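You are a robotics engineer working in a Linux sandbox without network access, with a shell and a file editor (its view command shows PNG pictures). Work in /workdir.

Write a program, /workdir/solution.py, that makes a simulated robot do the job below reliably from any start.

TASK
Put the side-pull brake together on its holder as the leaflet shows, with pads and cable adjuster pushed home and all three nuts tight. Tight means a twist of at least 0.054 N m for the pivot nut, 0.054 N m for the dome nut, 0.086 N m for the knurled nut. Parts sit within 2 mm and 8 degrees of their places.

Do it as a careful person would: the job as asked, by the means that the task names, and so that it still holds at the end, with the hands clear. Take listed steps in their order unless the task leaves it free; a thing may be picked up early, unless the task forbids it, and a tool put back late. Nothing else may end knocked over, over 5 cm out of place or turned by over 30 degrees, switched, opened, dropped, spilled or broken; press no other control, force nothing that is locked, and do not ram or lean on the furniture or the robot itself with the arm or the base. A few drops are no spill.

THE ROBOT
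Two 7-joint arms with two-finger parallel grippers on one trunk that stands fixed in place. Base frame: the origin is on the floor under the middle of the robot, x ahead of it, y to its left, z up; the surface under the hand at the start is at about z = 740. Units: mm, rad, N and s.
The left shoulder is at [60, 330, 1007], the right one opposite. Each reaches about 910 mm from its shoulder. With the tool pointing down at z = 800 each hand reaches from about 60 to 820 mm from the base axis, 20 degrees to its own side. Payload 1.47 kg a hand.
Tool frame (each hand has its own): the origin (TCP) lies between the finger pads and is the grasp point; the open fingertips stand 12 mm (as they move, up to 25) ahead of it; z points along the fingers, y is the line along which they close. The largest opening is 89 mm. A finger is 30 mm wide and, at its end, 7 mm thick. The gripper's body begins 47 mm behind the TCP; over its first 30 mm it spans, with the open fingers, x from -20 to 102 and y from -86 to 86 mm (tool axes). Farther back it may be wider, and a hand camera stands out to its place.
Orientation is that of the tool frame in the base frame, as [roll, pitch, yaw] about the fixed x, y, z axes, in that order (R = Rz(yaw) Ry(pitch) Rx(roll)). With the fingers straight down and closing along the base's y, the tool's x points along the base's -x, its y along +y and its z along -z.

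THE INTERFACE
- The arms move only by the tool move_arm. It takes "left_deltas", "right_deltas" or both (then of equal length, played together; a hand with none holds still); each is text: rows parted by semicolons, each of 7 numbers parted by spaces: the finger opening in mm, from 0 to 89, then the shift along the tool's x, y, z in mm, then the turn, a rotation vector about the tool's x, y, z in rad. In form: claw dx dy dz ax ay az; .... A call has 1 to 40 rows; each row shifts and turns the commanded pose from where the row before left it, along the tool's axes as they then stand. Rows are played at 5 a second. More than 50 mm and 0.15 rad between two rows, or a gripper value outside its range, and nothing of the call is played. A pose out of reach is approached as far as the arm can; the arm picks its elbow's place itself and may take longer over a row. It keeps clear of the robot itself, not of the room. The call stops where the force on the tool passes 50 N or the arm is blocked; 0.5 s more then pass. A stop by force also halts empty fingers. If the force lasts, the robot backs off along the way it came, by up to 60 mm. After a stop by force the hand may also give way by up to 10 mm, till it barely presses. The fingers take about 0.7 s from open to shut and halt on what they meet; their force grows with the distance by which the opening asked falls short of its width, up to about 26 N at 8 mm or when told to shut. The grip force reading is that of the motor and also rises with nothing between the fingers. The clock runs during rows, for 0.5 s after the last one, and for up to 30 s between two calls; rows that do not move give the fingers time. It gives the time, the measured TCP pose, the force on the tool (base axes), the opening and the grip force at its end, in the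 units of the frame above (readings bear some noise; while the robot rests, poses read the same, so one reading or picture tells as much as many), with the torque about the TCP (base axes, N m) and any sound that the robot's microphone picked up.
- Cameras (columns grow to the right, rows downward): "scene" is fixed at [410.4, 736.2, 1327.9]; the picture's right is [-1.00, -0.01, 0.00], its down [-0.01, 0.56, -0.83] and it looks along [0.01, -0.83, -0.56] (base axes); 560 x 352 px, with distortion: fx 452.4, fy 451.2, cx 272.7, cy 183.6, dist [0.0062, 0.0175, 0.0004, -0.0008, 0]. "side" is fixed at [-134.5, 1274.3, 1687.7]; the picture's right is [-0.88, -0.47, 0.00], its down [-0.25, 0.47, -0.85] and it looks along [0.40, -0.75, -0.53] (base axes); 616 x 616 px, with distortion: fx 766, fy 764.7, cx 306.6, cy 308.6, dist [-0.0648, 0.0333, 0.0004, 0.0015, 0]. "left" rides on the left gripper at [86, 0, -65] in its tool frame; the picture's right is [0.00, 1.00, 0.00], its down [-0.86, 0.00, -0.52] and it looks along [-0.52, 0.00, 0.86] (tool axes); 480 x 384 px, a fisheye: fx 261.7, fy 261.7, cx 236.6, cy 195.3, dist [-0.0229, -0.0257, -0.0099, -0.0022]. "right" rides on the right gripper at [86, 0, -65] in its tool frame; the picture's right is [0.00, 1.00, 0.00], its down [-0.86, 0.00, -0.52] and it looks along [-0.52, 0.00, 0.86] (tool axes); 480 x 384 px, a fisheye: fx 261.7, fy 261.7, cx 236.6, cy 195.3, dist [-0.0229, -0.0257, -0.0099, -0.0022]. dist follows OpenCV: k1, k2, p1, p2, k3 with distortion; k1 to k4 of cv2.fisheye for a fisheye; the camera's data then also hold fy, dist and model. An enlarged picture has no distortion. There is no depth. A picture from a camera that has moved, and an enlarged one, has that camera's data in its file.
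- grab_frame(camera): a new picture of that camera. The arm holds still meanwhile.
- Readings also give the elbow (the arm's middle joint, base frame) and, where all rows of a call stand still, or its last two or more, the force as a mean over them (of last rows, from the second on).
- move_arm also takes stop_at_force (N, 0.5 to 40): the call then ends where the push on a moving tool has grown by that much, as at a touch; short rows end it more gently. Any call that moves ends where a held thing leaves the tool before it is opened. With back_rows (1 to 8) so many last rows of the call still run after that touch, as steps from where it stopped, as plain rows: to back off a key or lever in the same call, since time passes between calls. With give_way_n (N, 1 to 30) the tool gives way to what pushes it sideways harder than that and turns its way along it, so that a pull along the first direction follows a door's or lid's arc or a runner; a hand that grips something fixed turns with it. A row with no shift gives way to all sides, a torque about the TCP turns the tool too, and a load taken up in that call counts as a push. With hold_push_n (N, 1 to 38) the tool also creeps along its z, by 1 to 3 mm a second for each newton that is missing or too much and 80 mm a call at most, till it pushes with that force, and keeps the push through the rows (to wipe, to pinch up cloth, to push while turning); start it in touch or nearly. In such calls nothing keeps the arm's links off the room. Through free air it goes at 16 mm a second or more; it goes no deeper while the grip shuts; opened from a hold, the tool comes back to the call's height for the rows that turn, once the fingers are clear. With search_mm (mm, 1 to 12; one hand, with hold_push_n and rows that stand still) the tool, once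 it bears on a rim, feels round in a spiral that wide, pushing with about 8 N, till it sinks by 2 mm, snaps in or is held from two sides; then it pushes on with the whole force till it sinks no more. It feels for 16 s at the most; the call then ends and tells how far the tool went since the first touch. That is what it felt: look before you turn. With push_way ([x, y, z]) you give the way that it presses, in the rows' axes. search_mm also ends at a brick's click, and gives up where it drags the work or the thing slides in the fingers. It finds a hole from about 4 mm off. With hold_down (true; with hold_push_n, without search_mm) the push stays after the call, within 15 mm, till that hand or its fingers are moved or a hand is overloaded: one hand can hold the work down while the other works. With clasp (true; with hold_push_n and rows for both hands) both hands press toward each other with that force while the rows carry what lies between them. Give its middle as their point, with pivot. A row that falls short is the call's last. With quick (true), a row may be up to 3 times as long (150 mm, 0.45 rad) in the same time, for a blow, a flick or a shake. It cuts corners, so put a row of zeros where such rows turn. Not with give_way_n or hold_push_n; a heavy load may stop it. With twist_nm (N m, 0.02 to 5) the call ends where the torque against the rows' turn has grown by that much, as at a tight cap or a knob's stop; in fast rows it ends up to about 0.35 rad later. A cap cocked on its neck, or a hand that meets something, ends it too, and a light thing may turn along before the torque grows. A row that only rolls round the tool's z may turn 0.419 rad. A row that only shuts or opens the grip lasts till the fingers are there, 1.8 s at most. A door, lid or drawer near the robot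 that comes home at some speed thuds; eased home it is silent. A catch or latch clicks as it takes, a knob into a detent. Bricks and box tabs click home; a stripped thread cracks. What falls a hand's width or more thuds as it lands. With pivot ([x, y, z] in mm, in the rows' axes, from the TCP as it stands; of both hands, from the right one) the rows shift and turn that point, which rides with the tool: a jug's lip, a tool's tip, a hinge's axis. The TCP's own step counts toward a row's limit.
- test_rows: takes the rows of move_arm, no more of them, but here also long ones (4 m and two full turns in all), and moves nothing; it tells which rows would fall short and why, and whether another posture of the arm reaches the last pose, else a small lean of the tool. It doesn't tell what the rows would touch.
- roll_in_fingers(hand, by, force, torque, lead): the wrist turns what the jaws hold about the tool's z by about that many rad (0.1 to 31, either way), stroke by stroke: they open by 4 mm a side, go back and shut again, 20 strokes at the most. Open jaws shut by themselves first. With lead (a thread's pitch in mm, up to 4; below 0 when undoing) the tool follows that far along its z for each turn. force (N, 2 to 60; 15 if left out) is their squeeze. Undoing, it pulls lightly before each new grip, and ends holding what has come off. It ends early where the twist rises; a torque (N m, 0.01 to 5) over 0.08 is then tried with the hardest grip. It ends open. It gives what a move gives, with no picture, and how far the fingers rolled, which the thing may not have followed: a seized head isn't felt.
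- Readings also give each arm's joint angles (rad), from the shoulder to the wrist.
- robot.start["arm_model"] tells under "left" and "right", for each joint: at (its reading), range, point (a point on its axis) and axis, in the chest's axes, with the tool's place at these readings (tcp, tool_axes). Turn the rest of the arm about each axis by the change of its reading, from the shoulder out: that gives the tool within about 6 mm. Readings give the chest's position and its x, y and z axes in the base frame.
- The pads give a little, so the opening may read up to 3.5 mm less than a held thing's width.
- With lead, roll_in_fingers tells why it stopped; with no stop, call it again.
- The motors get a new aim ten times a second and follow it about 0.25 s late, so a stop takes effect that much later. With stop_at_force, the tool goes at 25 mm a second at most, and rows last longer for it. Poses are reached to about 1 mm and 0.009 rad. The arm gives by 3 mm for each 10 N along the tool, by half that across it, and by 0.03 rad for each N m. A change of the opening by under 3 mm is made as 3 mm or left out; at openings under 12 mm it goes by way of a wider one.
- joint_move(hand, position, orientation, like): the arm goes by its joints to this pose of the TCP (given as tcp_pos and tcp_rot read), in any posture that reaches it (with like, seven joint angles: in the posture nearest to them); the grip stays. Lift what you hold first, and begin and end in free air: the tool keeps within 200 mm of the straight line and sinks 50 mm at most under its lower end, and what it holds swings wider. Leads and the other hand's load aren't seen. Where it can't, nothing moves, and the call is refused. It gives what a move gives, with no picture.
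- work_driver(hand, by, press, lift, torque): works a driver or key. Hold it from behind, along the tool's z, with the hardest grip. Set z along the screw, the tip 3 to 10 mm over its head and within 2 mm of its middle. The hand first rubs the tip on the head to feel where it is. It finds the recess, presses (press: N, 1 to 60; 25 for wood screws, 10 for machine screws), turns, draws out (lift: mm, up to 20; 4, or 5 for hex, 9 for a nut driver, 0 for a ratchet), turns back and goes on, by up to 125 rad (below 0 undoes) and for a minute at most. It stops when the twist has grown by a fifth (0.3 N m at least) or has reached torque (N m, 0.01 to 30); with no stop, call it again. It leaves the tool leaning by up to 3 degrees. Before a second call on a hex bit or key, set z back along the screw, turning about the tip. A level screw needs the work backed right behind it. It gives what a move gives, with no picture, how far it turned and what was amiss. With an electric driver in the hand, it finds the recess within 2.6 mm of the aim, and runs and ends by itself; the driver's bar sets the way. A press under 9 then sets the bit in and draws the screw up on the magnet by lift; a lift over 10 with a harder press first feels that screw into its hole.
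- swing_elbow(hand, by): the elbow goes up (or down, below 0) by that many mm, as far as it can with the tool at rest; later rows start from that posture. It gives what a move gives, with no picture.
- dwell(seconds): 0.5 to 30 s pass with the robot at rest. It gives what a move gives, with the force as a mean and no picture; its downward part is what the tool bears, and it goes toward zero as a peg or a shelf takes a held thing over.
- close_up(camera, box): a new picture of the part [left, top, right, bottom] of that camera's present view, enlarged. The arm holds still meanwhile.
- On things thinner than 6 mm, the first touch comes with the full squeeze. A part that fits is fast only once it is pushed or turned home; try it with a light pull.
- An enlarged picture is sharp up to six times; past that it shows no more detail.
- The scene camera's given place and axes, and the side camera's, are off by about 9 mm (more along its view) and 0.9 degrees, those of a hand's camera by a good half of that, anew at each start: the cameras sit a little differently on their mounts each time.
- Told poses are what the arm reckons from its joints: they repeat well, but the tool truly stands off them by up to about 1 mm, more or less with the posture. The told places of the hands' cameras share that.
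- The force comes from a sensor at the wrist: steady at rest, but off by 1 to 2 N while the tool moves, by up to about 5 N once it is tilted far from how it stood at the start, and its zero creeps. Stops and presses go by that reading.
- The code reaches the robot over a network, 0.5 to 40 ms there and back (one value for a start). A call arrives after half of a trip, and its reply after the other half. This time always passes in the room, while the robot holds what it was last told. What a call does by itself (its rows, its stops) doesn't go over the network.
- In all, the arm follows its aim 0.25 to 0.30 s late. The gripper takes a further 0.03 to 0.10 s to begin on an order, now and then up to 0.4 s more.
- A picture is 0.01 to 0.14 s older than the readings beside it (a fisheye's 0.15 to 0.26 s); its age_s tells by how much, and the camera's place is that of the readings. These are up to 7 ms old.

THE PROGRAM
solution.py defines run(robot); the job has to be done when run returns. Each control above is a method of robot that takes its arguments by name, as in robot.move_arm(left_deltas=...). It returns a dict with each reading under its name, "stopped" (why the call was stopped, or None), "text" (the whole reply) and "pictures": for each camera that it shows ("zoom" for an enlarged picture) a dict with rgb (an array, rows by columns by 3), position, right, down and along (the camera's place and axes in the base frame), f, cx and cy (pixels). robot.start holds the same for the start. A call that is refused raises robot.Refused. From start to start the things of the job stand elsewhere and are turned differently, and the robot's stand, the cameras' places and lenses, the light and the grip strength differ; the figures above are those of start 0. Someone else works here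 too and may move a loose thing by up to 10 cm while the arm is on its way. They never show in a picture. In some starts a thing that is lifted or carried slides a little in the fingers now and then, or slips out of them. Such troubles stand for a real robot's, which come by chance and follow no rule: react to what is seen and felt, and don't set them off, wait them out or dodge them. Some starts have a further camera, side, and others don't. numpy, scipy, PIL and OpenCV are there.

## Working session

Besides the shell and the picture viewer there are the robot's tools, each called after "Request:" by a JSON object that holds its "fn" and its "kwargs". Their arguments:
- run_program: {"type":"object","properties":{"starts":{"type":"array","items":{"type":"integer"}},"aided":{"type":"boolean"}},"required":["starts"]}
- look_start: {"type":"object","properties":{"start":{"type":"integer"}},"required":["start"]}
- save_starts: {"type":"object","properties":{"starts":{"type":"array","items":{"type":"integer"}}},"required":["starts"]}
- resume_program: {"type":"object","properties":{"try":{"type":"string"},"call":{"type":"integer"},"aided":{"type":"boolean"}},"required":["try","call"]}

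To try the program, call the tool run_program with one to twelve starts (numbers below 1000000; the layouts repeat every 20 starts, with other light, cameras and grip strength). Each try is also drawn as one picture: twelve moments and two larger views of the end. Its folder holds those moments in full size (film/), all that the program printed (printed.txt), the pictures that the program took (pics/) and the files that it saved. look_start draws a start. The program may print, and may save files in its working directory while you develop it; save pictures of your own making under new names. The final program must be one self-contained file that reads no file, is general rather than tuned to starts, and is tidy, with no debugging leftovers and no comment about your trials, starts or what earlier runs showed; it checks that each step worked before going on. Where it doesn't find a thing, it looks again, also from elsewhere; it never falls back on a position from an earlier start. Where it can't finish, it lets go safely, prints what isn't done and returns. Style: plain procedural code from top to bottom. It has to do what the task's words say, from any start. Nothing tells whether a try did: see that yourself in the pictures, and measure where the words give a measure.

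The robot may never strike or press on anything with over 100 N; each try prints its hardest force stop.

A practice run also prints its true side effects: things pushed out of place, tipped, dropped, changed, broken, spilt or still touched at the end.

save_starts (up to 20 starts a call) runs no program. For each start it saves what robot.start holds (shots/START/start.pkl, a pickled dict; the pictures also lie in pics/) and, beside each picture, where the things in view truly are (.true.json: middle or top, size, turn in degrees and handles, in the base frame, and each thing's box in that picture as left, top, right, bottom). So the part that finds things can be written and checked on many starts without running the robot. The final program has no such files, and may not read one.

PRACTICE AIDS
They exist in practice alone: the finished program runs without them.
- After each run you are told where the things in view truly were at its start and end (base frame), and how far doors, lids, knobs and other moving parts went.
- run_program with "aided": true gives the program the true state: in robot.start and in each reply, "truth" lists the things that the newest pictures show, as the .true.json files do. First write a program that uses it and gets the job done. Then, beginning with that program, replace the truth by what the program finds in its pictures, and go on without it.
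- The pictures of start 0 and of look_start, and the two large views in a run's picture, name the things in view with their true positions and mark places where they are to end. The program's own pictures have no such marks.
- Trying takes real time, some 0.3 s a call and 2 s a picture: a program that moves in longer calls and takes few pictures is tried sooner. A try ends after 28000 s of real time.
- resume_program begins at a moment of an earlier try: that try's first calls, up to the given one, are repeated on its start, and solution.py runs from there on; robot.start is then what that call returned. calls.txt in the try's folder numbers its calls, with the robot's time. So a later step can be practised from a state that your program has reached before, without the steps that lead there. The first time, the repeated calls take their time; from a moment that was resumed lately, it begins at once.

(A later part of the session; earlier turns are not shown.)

Request:
{"fn": "run_program", "kwargs": {"starts": [302,305,310,311,312,315,316,317,318,301,308,309]}}

```text
start 302: the program ran to its end; ended at 1435 s after 993 calls; force stops 0; side effects: none; picture: runs/045_start302/film.png
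truly, at the start (base frame, mm): pivot spacer middle [634.0, 170.0, 753.0], turned 36.0 degrees; return spring middle [585.0, 170.0, 760.0], turned -90.0 degrees; brass washer middle [520.0, 245.0, 758.0], turned -90.0 degrees; red brake arm middle [590.0, -148.0, 759.0], turned -24.0 degrees; nylon washer middle [520.0, 200.0, 758.0], turned -90.0 degrees; silver brake arm middle [414.0, -212.0, 751.0], turned 6.0 degrees; brass washer middle [520.0, 155.0, 758.0], turned -90.0 degrees; brake pad middle [344.0, 96.0, 761.0], turned -37.0 degrees; brake pad middle [516.0, 124.0, 770.0], turned -23.0 degrees; cable adjuster middle [392.0, 245.0, 755.0], turned -90.0 degrees; cable washer middle [460.0, 155.0, 758.0], turned -90.0 degrees; pivot nut middle [460.0, 245.0, 759.0], turned -90.0 degrees; dome nut middle [460.0, 200.0, 762.0], turned -90.0 degrees; knurled nut middle [430.0, 9.0, 753.0], turned 36.0 degrees; brake holder middle [521.0, 36.0, 779.0], turned -90.0 degrees; brake board middle [495.0, 30.0, 758.0], turned -90.0 degrees
truly, at the end (base frame, mm): pivot spacer middle [536.0, 31.0, 771.0], turned -55.0 degrees; return spring middle [526.0, 31.0, 778.0], turned -91.0 degrees; brass washer middle [536.0, 31.0, 798.0], turned -14.0 degrees; red brake arm middle [510.0, 44.0, 784.0], turned -91.0 degrees; nylon washer middle [536.0, 31.0, 790.0], turned -22.0 degrees; silver brake arm middle [524.0, 58.0, 784.0], turned -91.0 degrees; brass washer middle [536.0, 30.0, 782.0], turned -79.0 degrees; brake pad middle [483.0, 15.0, 790.0], turned -91.0 degrees; brake pad middle [484.0, 48.0, 790.0], turned 90.0 degrees; cable adjuster middle [570.0, 86.0, 793.0], turned -90.0 degrees; cable washer middle [533.0, 87.0, 790.0], turned 174.0 degrees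; pivot nut middle [536.0, 31.0, 802.0], turned 30.0 degrees; dome nut middle [536.0, 31.0, 810.0], turned -90.0 degrees; knurled nut middle [533.0, 87.0, 795.0], turned 156.0 degrees

start 305: the program ran to its end; ended at 1207 s after 778 calls; force stops 0; side effects: none; picture: runs/045_start305/film.png
truly, at the start (base frame, mm): pivot spacer middle [571.0, 230.0, 749.0], turned 5.0 degrees; return spring middle [585.0, 120.0, 760.0], turned -90.0 degrees; brass washer middle [520.0, 195.0, 758.0], turned -90.0 degrees; red brake arm middle [605.0, -271.0, 756.0], turned 91.0 degrees; nylon washer middle [520.0, 150.0, 758.0], turned -90.0 degrees; silver brake arm middle [438.0, -247.0, 752.0], turned -158.0 degrees; brass washer middle [520.0, 105.0, 758.0], turned -90.0 degrees; brake pad middle [475.0, 244.0, 761.0], turned 12.0 degrees; brake pad middle [428.0, -96.0, 770.0], turned -176.0 degrees; cable adjuster middle [392.0, 195.0, 755.0], turned -90.0 degrees; cable washer middle [460.0, 105.0, 758.0], turned -90.0 degrees; pivot nut middle [460.0, 195.0, 759.0], turned -90.0 degrees; dome nut middle [460.0, 150.0, 762.0], turned -90.0 degrees; knurled nut middle [420.0, -40.0, 753.0], turned -125.0 degrees; brake holder middle [521.0, -14.0, 779.0], turned -90.0 degrees; brake board middle [495.0, -20.0, 758.0], turned -90.0 degrees
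truly, at the end (base frame, mm): pivot spacer middle [535.0, -20.0, 771.0], turned 10.0 degrees; return spring middle [525.0, -20.0, 778.0], turned -90.0 degrees; brass washer middle [535.0, -20.0, 798.0], turned -149.0 degrees; red brake arm middle [510.0, -7.0, 784.0], turned -92.0 degrees; nylon washer middle [535.0, -20.0, 790.0], turned -15.0 degrees; silver brake arm middle [524.0, 7.0, 784.0], turned -90.0 degrees; brass washer middle [535.0, -20.0, 782.0], turned -149.0 degrees; brake pad middle [483.0, -36.0, 790.0], turned -91.0 degrees; brake pad middle [483.0, -3.0, 790.0], turned 88.0 degrees; cable adjuster middle [570.0, 36.0, 793.0], turned -90.0 degrees; cable washer middle [533.0, 36.0, 790.0], turned -91.0 degrees; pivot nut middle [535.0, -20.0, 802.0], turned -90.0 degrees; dome nut middle [535.0, -20.0, 810.0], turned -89.0 degrees; knurled nut middle [533.0, 36.0, 795.0], turned -119.0 degrees

start 310: the program ran to its end; ended at 1310 s after 811 calls; force stops 0; side effects: none; picture: runs/045_start310/film.png
truly, at the start (base frame, mm): pivot spacer middle [550.0, 269.0, 744.0], turned 166.0 degrees; return spring middle [485.0, 170.0, 760.0], turned -90.0 degrees; brass washer middle [420.0, 245.0, 758.0], turned -90.0 degrees; red brake arm middle [481.0, -145.0, 759.0], turned -172.0 degrees; nylon washer middle [420.0, 200.0, 758.0], turned -90.0 degrees; silver brake arm middle [279.0, -192.0, 751.0], turned -58.0 degrees; brass washer middle [420.0, 155.0, 758.0], turned -90.0 degrees; brake pad middle [446.0, -52.0, 770.0], turned 81.0 degrees; brake pad middle [503.0, -12.0, 770.0], turned 176.0 degrees; cable adjuster middle [292.0, 245.0, 755.0], turned -90.0 degrees; cable washer middle [360.0, 155.0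, 758.0], turned -90.0 degrees; pivot nut middle [360.0, 245.0, 759.0], turned -90.0 degrees; dome nut middle [360.0, 200.0, 762.0], turned -90.0 degrees; knurled nut middle [521.0, 62.0, 753.0], turned 4.0 degrees; brake leaflet middle [664.0, 29.0, 873.0], turned -88.0 degrees; brake holder middle [421.0, 36.0, 779.0], turned -90.0 degrees
truly, at the end (base frame, mm): pivot spacer middle [435.0, 31.0, 771.0], turned -118.0 degrees; return spring middle [425.0, 31.0, 778.0], turned -90.0 degrees; brass washer middle [435.0, 31.0, 798.0], turned -16.0 degrees; red brake arm middle [410.0, 44.0, 784.0], turned -92.0 degrees; nylon washer middle [435.0, 31.0, 790.0], turned -154.0 degrees; silver brake arm middle [424.0, 58.0, 784.0], turned -90.0 degrees; brass washer middle [435.0, 31.0, 782.0], turned -13.0 degrees; brake pad middle [384.0, 47.0, 790.0], turned 90.0 degrees; brake pad middle [383.0, 15.0, 790.0], turned -90.0 degrees; cable adjuster middle [470.0, 87.0, 793.0], turned -91.0 degrees; cable washer middle [432.0, 87.0, 790.0], turned -112.0 degrees; pivot nut middle [435.0, 31.0, 802.0], turned -90.0 degrees; dome nut middle [435.0, 31.0, 810.0], turned -90.0 degrees; knurled nut middle [433.0, 87.0, 795.0], turned 113.0 degrees

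start 311: the program ran to its end; ended at 1107 s after 984 calls; force stops 0; side effects: none; picture: runs/045_start311/film.png
truly, at the start (base frame, mm): pivot spacer middle [518.0, 236.0, 749.0], turned 2.0 degrees; return spring middle [535.0, 120.0, 760.0], turned -90.0 degrees; brass washer middle [470.0, 195.0, 758.0], turned -90.0 degrees; red brake arm middle [542.0, -170.0, 760.0], turned -58.0 degrees; nylon washer middle [470.0, 150.0, 758.0], turned -90.0 degrees; silver brake arm middle [366.0, -259.0, 751.0], turned -7.0 degrees; brass washer middle [470.0, 105.0, 758.0], turned -90.0 degrees; brake pad middle [283.0, 160.0, 745.0], turned -73.0 degrees; brake pad middle [361.0, 117.0, 770.0], turned 68.0 degrees; cable adjuster middle [342.0, 195.0, 755.0], turned -90.0 degrees; cable washer middle [410.0, 105.0, 758.0], turned -90.0 degrees; pivot nut middle [410.0, 195.0, 759.0], turned -90.0 degrees; dome nut middle [410.0, 150.0, 762.0], turned -90.0 degrees; knurled nut middle [369.0, -35.0, 753.0], turned 162.0 degrees; brake holder middle [471.0, -14.0, 779.0], turned -90.0 degrees; brake board middle [445.0, -20.0, 758.0], turned -90.0 degrees
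truly, at the end (base frame, mm): pivot spacer middle [484.0, -19.0, 771.0], turned 16.0 degrees; return spring middle [474.0, -19.0, 778.0], turned -92.0 degrees; brass washer middle [484.0, -19.0, 797.0], turned -13.0 degrees; red brake arm middle [458.0, -7.0, 784.0], turned -90.0 degrees; nylon washer middle [484.0, -19.0, 789.0], turned -14.0 degrees; silver brake arm middle [472.0, 8.0, 784.0], turned -90.0 degrees; brass washer middle [484.0, -19.0, 782.0], turned -13.0 degrees; brake pad middle [351.0, 14.0, 770.0], turned 61.0 degrees; brake pad middle [361.0, 117.0, 770.0], turned 68.0 degrees; cable adjuster middle [342.0, 195.0, 756.0], turned -90.0 degrees; cable washer middle [410.0, 105.0, 758.0], turned -90.0 degrees; pivot nut middle [484.0, -19.0, 802.0], turned -90.0 degrees; dome nut middle [484.0, -19.0, 810.0], turned -90.0 degrees; knurled nut middle [369.0, -35.0, 753.0], turned 162.0 degrees; brake holder middle [470.0, -13.0, 779.0], turned -90.0 degrees; brake board middle [445.0, -20.0, 758.0], turned -90.0 degrees
Not finished: the arm fell short. Not fitted: red arm's pad, silver arm's pad, cable adjuster, cable washer, knurled nut
The hand is not clear of the work: the arm fell short.

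start 312: the program ran to its end; ended at 1230 s after 741 calls; force stops 0; side effects: none; picture: runs/045_start312/film.png
truly, at the start (base frame, mm): pivot spacer middle [643.0, 3.0, 749.0], turned -90.0 degrees; return spring middle [585.0, 120.0, 760.0], turned -90.0 degrees; brass washer middle [520.0, 195.0, 758.0], turned -90.0 degrees; red brake arm middle [574.0, -192.0, 766.0], turned -90.0 degrees; nylon washer middle [520.0, 150.0, 758.0], turned -90.0 degrees; silver brake arm middle [402.0, -258.0, 750.0], turned 45.0 degrees; brass washer middle [520.0, 105.0, 758.0], turned -90.0 degrees; brake pad middle [399.0, 242.0, 761.0], turned -147.0 degrees; brake pad middle [603.0, -17.0, 770.0], turned 86.0 degrees; cable adjuster middle [392.0, 195.0, 755.0], turned -90.0 degrees; cable washer middle [460.0, 105.0, 758.0], turned -90.0 degrees; pivot nut middle [460.0, 195.0, 759.0], turned -90.0 degrees; dome nut middle [460.0, 150.0, 762.0], turned -90.0 degrees; knurled nut middle [426.0, -53.0, 753.0], turned 94.0 degrees; brake holder middle [521.0, -14.0, 779.0], turned -90.0 degrees; brake board middle [495.0, -20.0, 758.0], turned -90.0 degrees
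truly, at the end (base frame, mm): pivot spacer middle [536.0, -20.0, 771.0], turned -33.0 degrees; return spring middle [526.0, -20.0, 778.0], turned -90.0 degrees; brass washer middle [536.0, -20.0, 798.0], turned -15.0 degrees; red brake arm middle [511.0, -7.0, 784.0], turned -92.0 degrees; nylon washer middle [536.0, -20.0, 790.0], turned -153.0 degrees; silver brake arm middle [524.0, 7.0, 784.0], turned -90.0 degrees; brass washer middle [536.0, -20.0, 782.0], turned -149.0 degrees; brake pad middle [484.0, -3.0, 790.0], turned 92.0 degrees; brake pad middle [483.0, -36.0, 790.0], turned -92.0 degrees; cable adjuster middle [571.0, 36.0, 793.0], turned -90.0 degrees; cable washer middle [534.0, 36.0, 790.0], turned 175.0 degrees; pivot nut middle [536.0, -20.0, 802.0], turned -90.0 degrees; dome nut middle [536.0, -20.0, 810.0], turned 30.0 degrees; knurled nut middle [533.0, 36.0, 795.0], turned 94.0 degrees

start 315: the program ran to its end; ended at 1404 s after 950 calls; force stops 0; side effects: none; picture: runs/045_start315/film.png
truly, at the start (base frame, mm): pivot spacer middle [592.0, 174.0, 749.0], turned 87.0 degrees; return spring middle [535.0, 170.0, 760.0], turned -90.0 degrees; brass washer middle [470.0, 245.0, 758.0], turned -90.0 degrees; red brake arm middle [532.0, -195.0, 760.0], turned 3.0 degrees; nylon washer middle [470.0, 200.0, 758.0], turned -90.0 degrees; silver brake arm middle [273.0, -85.0, 747.0], turned 165.0 degrees; brass washer middle [470.0, 155.0, 758.0], turned -90.0 degrees; brake pad middle [287.0, 30.0, 761.0], turned 80.0 degrees; brake pad middle [393.0, 125.0, 770.0], turned 5.0 degrees; cable adjuster middle [342.0, 245.0, 755.0], turned -90.0 degrees; cable washer middle [410.0, 155.0, 758.0],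 turned -90.0 degrees; pivot nut middle [410.0, 245.0, 759.0], turned -90.0 degrees; dome nut middle [410.0, 200.0, 762.0], turned -90.0 degrees; knurled nut middle [369.0, 12.0, 753.0], turned -23.0 degrees; brake holder middle [471.0, 36.0, 779.0], turned -90.0 degrees; brake board middle [445.0, 30.0, 758.0], turned -90.0 degrees
truly, at the end (base frame, mm): pivot spacer middle [485.0, 29.0, 771.0], turned -132.0 degrees; return spring middle [475.0, 29.0, 778.0], turned -90.0 degrees; brass washer middle [485.0, 29.0, 798.0], turned -14.0 degrees; red brake arm middle [460.0, 42.0, 784.0], turned -92.0 degrees; nylon washer middle [485.0, 29.0, 790.0], turned -151.0 degrees; silver brake arm middle [473.0, 56.0, 784.0], turned -90.0 degrees; brass washer middle [485.0, 29.0, 782.0], turned -160.0 degrees; brake pad middle [432.0, 13.0, 790.0], turned -93.0 degrees; brake pad middle [433.0, 46.0, 790.0], turned 88.0 degrees; cable adjuster middle [520.0, 85.0, 793.0], turned -89.0 degrees; cable washer middle [483.0, 84.0, 790.0], turned -116.0 degrees; pivot nut middle [485.0, 29.0, 802.0], turned 29.0 degrees; dome nut middle [485.0, 29.0, 810.0], turned -91.0 degrees; knurled nut middle [483.0, 85.0, 795.0], turned 101.0 degrees

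start 316: the program ran to its end; ended at 1192 s after 723 calls; force stops 0; side effects: none; picture: runs/045_start316/film.png
truly, at the start (base frame, mm): pivot spacer middle [547.0, -206.0, 753.0], turned 2.0 degrees; return spring middle [535.0, 20.0, 760.0], turned -90.0 degrees; brass washer middle [470.0, 95.0, 758.0], turned -90.0 degrees; red brake arm middle [538.0, -335.0, 758.0], turned 77.0 degrees; nylon washer middle [470.0, 50.0, 758.0], turned -90.0 degrees; silver brake arm middle [328.0, -105.0, 751.0], turned -63.0 degrees; brass washer middle [470.0, 5.0, 758.0], turned -90.0 degrees; brake pad middle [389.0, 144.0, 761.0], turned 170.0 degrees; brake pad middle [345.0, -25.0, 770.0], turned -90.0 degrees; cable adjuster middle [342.0, 95.0, 755.0], turned -90.0 degrees; cable washer middle [410.0, 5.0, 758.0], turned -90.0 degrees; pivot nut middle [410.0, 95.0, 759.0], turned -90.0 degrees; dome nut middle [410.0, 50.0, 762.0], turned -90.0 degrees; knurled nut middle [572.0, -108.0, 753.0], turned -126.0 degrees; brake holder middle [471.0, -114.0, 779.0], turned -90.0 degrees; brake board middle [445.0, -120.0, 758.0], turned -90.0 degrees
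truly, at the end (base frame, mm): pivot spacer middle [485.0, -120.0, 771.0], turned -12.0 degrees; return spring middle [475.0, -120.0, 778.0], turned -90.0 degrees; brass washer middle [485.0, -120.0, 798.0], turned 179.0 degrees; red brake arm middle [460.0, -107.0, 784.0], turned -91.0 degrees; nylon washer middle [485.0, -120.0, 790.0], turned -16.0 degrees; silver brake arm middle [473.0, -93.0, 784.0], turned -91.0 degrees; brass washer middle [485.0, -119.0, 782.0], turned -105.0 degrees; brake pad middle [433.0, -102.0, 790.0], turned 89.0 degrees; brake pad middle [433.0, -136.0, 790.0], turned -90.0 degrees; cable adjuster middle [520.0, -64.0, 793.0], turned -90.0 degrees; cable washer middle [482.0, -64.0, 790.0], turned 177.0 degrees; pivot nut middle [485.0, -120.0, 802.0], turned -90.0 degrees; dome nut middle [485.0, -120.0, 810.0], turned -90.0 degrees; knurled nut middle [482.0, -64.0, 795.0], turned -169.0 degrees; brake board middle [445.0, -120.0, 758.0], turned -90.0 degrees

start 317: the program ran to its end; ended at 1066 s after 658 calls; force stops 0; side effects: none; picture: runs/045_start317/film.png
truly, at the start (base frame, mm): pivot spacer middle [541.0, 249.0, 749.0], turned -118.0 degrees; return spring middle [485.0, 170.0, 760.0], turned -90.0 degrees; brass washer middle [420.0, 245.0, 758.0], turned -90.0 degrees; red brake arm middle [484.0, -153.0, 761.0], turned 83.0 degrees; nylon washer middle [420.0, 200.0, 758.0], turned -90.0 degrees; silver brake arm middle [297.0, -139.0, 756.0], turned -79.0 degrees; brass washer middle [420.0, 155.0, 758.0], turned -90.0 degrees; brake pad middle [262.0, 125.0, 770.0], turned 176.0 degrees; brake pad middle [296.0, -8.0, 770.0], turned -133.0 degrees; cable adjuster middle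 [292.0, 245.0, 755.0], turned -90.0 degrees; cable washer middle [360.0, 155.0, 758.0], turned -90.0 degrees; pivot nut middle [360.0, 245.0, 759.0], turned -90.0 degrees; dome nut middle [360.0, 200.0, 762.0], turned -90.0 degrees; knurled nut middle [305.0, 36.0, 753.0], turned 26.0 degrees; brake holder middle [421.0, 36.0, 779.0], turned -90.0 degrees; brake board middle [395.0, 30.0, 758.0], turned -90.0 degrees
truly, at the end (base frame, mm): pivot spacer middle [435.0, 29.0, 771.0], turned 176.0 degrees; return spring middle [425.0, 29.0, 778.0], turned -90.0 degrees; brass washer middle [435.0, 29.0, 798.0], turned -149.0 degrees; red brake arm middle [410.0, 42.0, 784.0], turned -92.0 degrees; nylon washer middle [435.0, 29.0, 790.0], turned 178.0 degrees; silver brake arm middle [423.0, 56.0, 784.0], turned -90.0 degrees; brass washer middle [435.0, 29.0, 782.0], turned -74.0 degrees; brake pad middle [383.0, 46.0, 790.0], turned 90.0 degrees; brake pad middle [382.0, 13.0, 790.0], turned -91.0 degrees; cable adjuster middle [470.0, 85.0, 793.0], turned -91.0 degrees; cable washer middle [432.0, 85.0, 790.0], turned -117.0 degrees; pivot nut middle [435.0, 29.0, 802.0], turned 29.0 degrees; dome nut middle [435.0, 29.0, 810.0], turned 30.0 degrees; knurled nut middle [432.0, 85.0, 795.0], turned 155.0 degrees

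start 318: the program ran to its end; ended at 1141 s after 696 calls; force stops 0; side effects: none; picture: runs/045_start318/film.png
truly, at the start (base frame, mm): pivot spacer middle [528.0, 242.0, 753.0], turned -15.0 degrees; return spring middle [535.0, 170.0, 760.0], turned -90.0 degrees; brass washer middle [470.0, 245.0, 758.0], turned -90.0 degrees; red brake arm middle [533.0, -112.0, 759.0], turned 13.0 degrees; nylon washer middle [470.0, 200.0, 758.0], turned -90.0 degrees; silver brake arm middle [311.0, -160.0, 751.0], turned -150.0 degrees; brass washer middle [470.0, 155.0, 758.0], turned -90.0 degrees; brake pad middle [316.0, 142.0, 770.0], turned -157.0 degrees; brake pad middle [345.0, 125.0, 770.0], turned -90.0 degrees; cable adjuster middle [342.0, 245.0, 755.0], turned -90.0 degrees; cable washer middle [410.0, 155.0, 758.0], turned -90.0 degrees; pivot nut middle [410.0, 245.0, 759.0], turned -90.0 degrees; dome nut middle [410.0, 200.0, 762.0], turned -90.0 degrees; knurled nut middle [369.0, 33.0, 753.0], turned -157.0 degrees; brake holder middle [471.0, 36.0, 779.0], turned -90.0 degrees; brake board middle [445.0, 30.0, 758.0], turned -90.0 degrees
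truly, at the end (base frame, mm): pivot spacer middle [485.0, 30.0, 771.0], turned -105.0 degrees; return spring middle [474.0, 30.0, 778.0], turned -91.0 degrees; brass washer middle [485.0, 30.0, 798.0], turned -150.0 degrees; red brake arm middle [459.0, 43.0, 784.0], turned -91.0 degrees; nylon washer middle [485.0, 30.0, 790.0], turned -17.0 degrees; silver brake arm middle [472.0, 57.0, 784.0], turned -89.0 degrees; brass washer middle [485.0, 30.0, 782.0], turned 179.0 degrees; brake pad middle [432.0, 46.0, 790.0], turned 88.0 degrees; brake pad middle [432.0, 13.0, 790.0], turned -91.0 degrees; cable adjuster middle [518.0, 86.0, 793.0], turned -89.0 degrees; cable washer middle [482.0, 86.0, 790.0], turned 177.0 degrees; pivot nut middle [485.0, 30.0, 802.0], turned -90.0 degrees; dome nut middle [485.0, 30.0, 810.0], turned -90.0 degrees; knurled nut middle [482.0, 86.0, 795.0], turned -160.0 degrees

start 301: the program ran to its end; ended at 1590 s after 1136 calls; force stops 0; side effects: none; picture: runs/045_start301/film.png
truly, at the start (base frame, mm): pivot spacer middle [517.0, 111.0, 753.0], turned -100.0 degrees; return spring middle [535.0, 20.0, 760.0], turned -90.0 degrees; brass washer middle [470.0, 95.0, 758.0], turned -90.0 degrees; red brake arm middle [544.0, -299.0, 759.0], turned -12.0 degrees; nylon washer middle [470.0, 50.0, 758.0], turned -90.0 degrees; silver brake arm middle [398.0, -277.0, 756.0], turned 146.0 degrees; brass washer middle [470.0, 5.0, 758.0], turned -90.0 degrees; brake pad middle [433.0, 144.0, 761.0], turned -179.0 degrees; brake pad middle [368.0, -153.0, 770.0], turned 62.0 degrees; cable adjuster middle [342.0, 95.0, 755.0], turned -90.0 degrees; cable washer middle [410.0, 5.0, 758.0],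 turned -90.0 degrees; pivot nut middle [410.0, 95.0, 759.0], turned -90.0 degrees; dome nut middle [410.0, 50.0, 762.0], turned -90.0 degrees; knurled nut middle [385.0, -62.0, 753.0], turned -42.0 degrees; brake holder middle [471.0, -114.0, 779.0], turned -90.0 degrees; brake board middle [445.0, -120.0, 758.0], turned -90.0 degrees
truly, at the end (base frame, mm): pivot spacer middle [485.0, -120.0, 771.0], turned 167.0 degrees; return spring middle [475.0, -120.0, 778.0], turned -90.0 degrees; brass washer middle [484.0, -120.0, 798.0], turned -149.0 degrees; red brake arm middle [459.0, -107.0, 784.0], turned -92.0 degrees; nylon washer middle [484.0, -120.0, 790.0], turned -153.0 degrees; silver brake arm middle [473.0, -93.0, 784.0], turned -91.0 degrees; brass washer middle [484.0, -120.0, 782.0], turned -151.0 degrees; brake pad middle [433.0, -102.0, 790.0], turned 91.0 degrees; brake pad middle [432.0, -136.0, 790.0], turned -92.0 degrees; cable adjuster middle [520.0, -65.0, 793.0], turned -90.0 degrees; cable washer middle [482.0, -64.0, 790.0], turned 171.0 degrees; pivot nut middle [485.0, -120.0, 802.0], turned -90.0 degrees; dome nut middle [485.0, -120.0, 810.0], turned 30.0 degrees; knurled nut middle [482.0, -64.0, 795.0], turned -148.0 degrees; brake board middle [445.0, -120.0, 758.0], turned -90.0 degrees

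start 308: the program ran to its end; ended at 1221 s after 766 calls; force stops 0; side effects: none; picture: runs/045_start308/film.png
truly, at the start (base frame, mm): pivot spacer middle [521.0, 74.0, 753.0], turned -169.0 degrees; return spring middle [485.0, 20.0, 760.0], turned -90.0 degrees; brass washer middle [420.0, 95.0, 758.0], turned -90.0 degrees; red brake arm middle [506.0, -237.0, 758.0], turned 176.0 degrees; nylon washer middle [420.0, 50.0, 758.0], turned -90.0 degrees; silver brake arm middle [313.0, -279.0, 756.0], turned -123.0 degrees; brass washer middle [420.0, 5.0, 758.0], turned -90.0 degrees; brake pad middle [233.0, -71.0, 761.0], turned 71.0 degrees; brake pad middle [515.0, -56.0, 770.0], turned 39.0 degrees; cable adjuster middle [292.0, 95.0, 755.0], turned -90.0 degrees; cable washer middle [360.0, 5.0, 758.0], turned -90.0 degrees; pivot nut middle [360.0, 95.0, 759.0], turned -90.0 degrees; dome nut middle [360.0, 50.0, 762.0], turned -90.0 degrees; knurled nut middle [315.0, -172.0, 753.0], turned -99.0 degrees; brake holder middle [421.0, -114.0, 779.0], turned -90.0 degrees; brake board middle [395.0, -120.0, 758.0], turned -90.0 degrees
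truly, at the end (base frame, mm): pivot spacer middle [436.0, -119.0, 771.0], turned -96.0 degrees; return spring middle [426.0, -119.0, 778.0], turned -94.0 degrees; brass washer middle [436.0, -119.0, 798.0], turned -14.0 degrees; red brake arm middle [410.0, -106.0, 784.0], turned -92.0 degrees; nylon washer middle [435.0, -119.0, 790.0], turned -151.0 degrees; silver brake arm middle [424.0, -92.0, 784.0], turned -91.0 degrees; brass washer middle [435.0, -119.0, 782.0], turned -147.0 degrees; brake pad middle [383.0, -135.0, 790.0], turned -92.0 degrees; brake pad middle [384.0, -101.0, 790.0], turned 88.0 degrees; cable adjuster middle [470.0, -64.0, 793.0], turned -90.0 degrees; cable washer middle [433.0, -64.0, 790.0], turned -20.0 degrees; pivot nut middle [436.0, -119.0, 802.0], turned -91.0 degrees; dome nut middle [436.0, -119.0, 810.0], turned -90.0 degrees; knurled nut middle [433.0, -63.0, 795.0], turned -143.0 degrees; brake board middle [395.0, -120.0, 758.0], turned -90.0 degrees; brake holder middle [422.0, -113.0, 779.0], turned -90.0 degrees

start 309: the program ran to its end; ended at 1050 s after 628 calls; force stops 0; side effects: none; picture: runs/045_start309/film.png
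truly, at the start (base frame, mm): pivot spacer middle [616.0, 164.0, 753.0], turned -143.0 degrees; return spring middle [585.0, 70.0, 760.0], turned -90.0 degrees; brass washer middle [520.0, 145.0, 758.0], turned -90.0 degrees; red brake arm middle [574.0, -242.0, 766.0], turned -90.0 degrees; nylon washer middle [520.0, 100.0, 758.0], turned -90.0 degrees; silver brake arm middle [428.0, -256.0, 756.0], turned 111.0 degrees; brass washer middle [520.0, 55.0, 758.0], turned -90.0 degrees; brake pad middle [381.0, -111.0, 770.0], turned 162.0 degrees; brake pad middle [426.0, -8.0, 770.0], turned 144.0 degrees; cable adjuster middle [392.0, 145.0, 755.0], turned -90.0 degrees; cable washer middle [460.0, 55.0, 758.0], turned -90.0 degrees; pivot nut middle [460.0, 145.0, 759.0], turned -90.0 degrees; dome nut middle [460.0, 100.0, 762.0], turned -90.0 degrees; knurled nut middle [400.0, -140.0, 753.0], turned -90.0 degrees; brake holder middle [521.0, -64.0, 779.0], turned -90.0 degrees; brake board middle [495.0, -70.0, 758.0], turned -90.0 degrees
truly, at the end (base frame, mm): pivot spacer middle [536.0, -69.0, 771.0], turned -76.0 degrees; return spring middle [525.0, -69.0, 778.0], turned -90.0 degrees; brass washer middle [536.0, -69.0, 798.0], turned -180.0 degrees; red brake arm middle [510.0, -56.0, 784.0], turned -91.0 degrees; nylon washer middle [535.0, -69.0, 790.0], turned -18.0 degrees; silver brake arm middle [523.0, -42.0, 784.0], turned -90.0 degrees; brass washer middle [535.0, -69.0, 782.0], turned -149.0 degrees; brake pad middle [483.0, -85.0, 790.0], turned -92.0 degrees; brake pad middle [484.0, -52.0, 790.0], turned 92.0 degrees; cable adjuster middle [570.0, -13.0, 793.0], turned -90.0 degrees; cable washer middle [532.0, -13.0, 790.0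], turned -108.0 degrees; pivot nut middle [535.0, -69.0, 802.0], turned -90.0 degrees; dome nut middle [535.0, -69.0, 810.0], turned 30.0 degrees; knurled nut middle [533.0, -13.0, 795.0], turned -117.0 degrees
```

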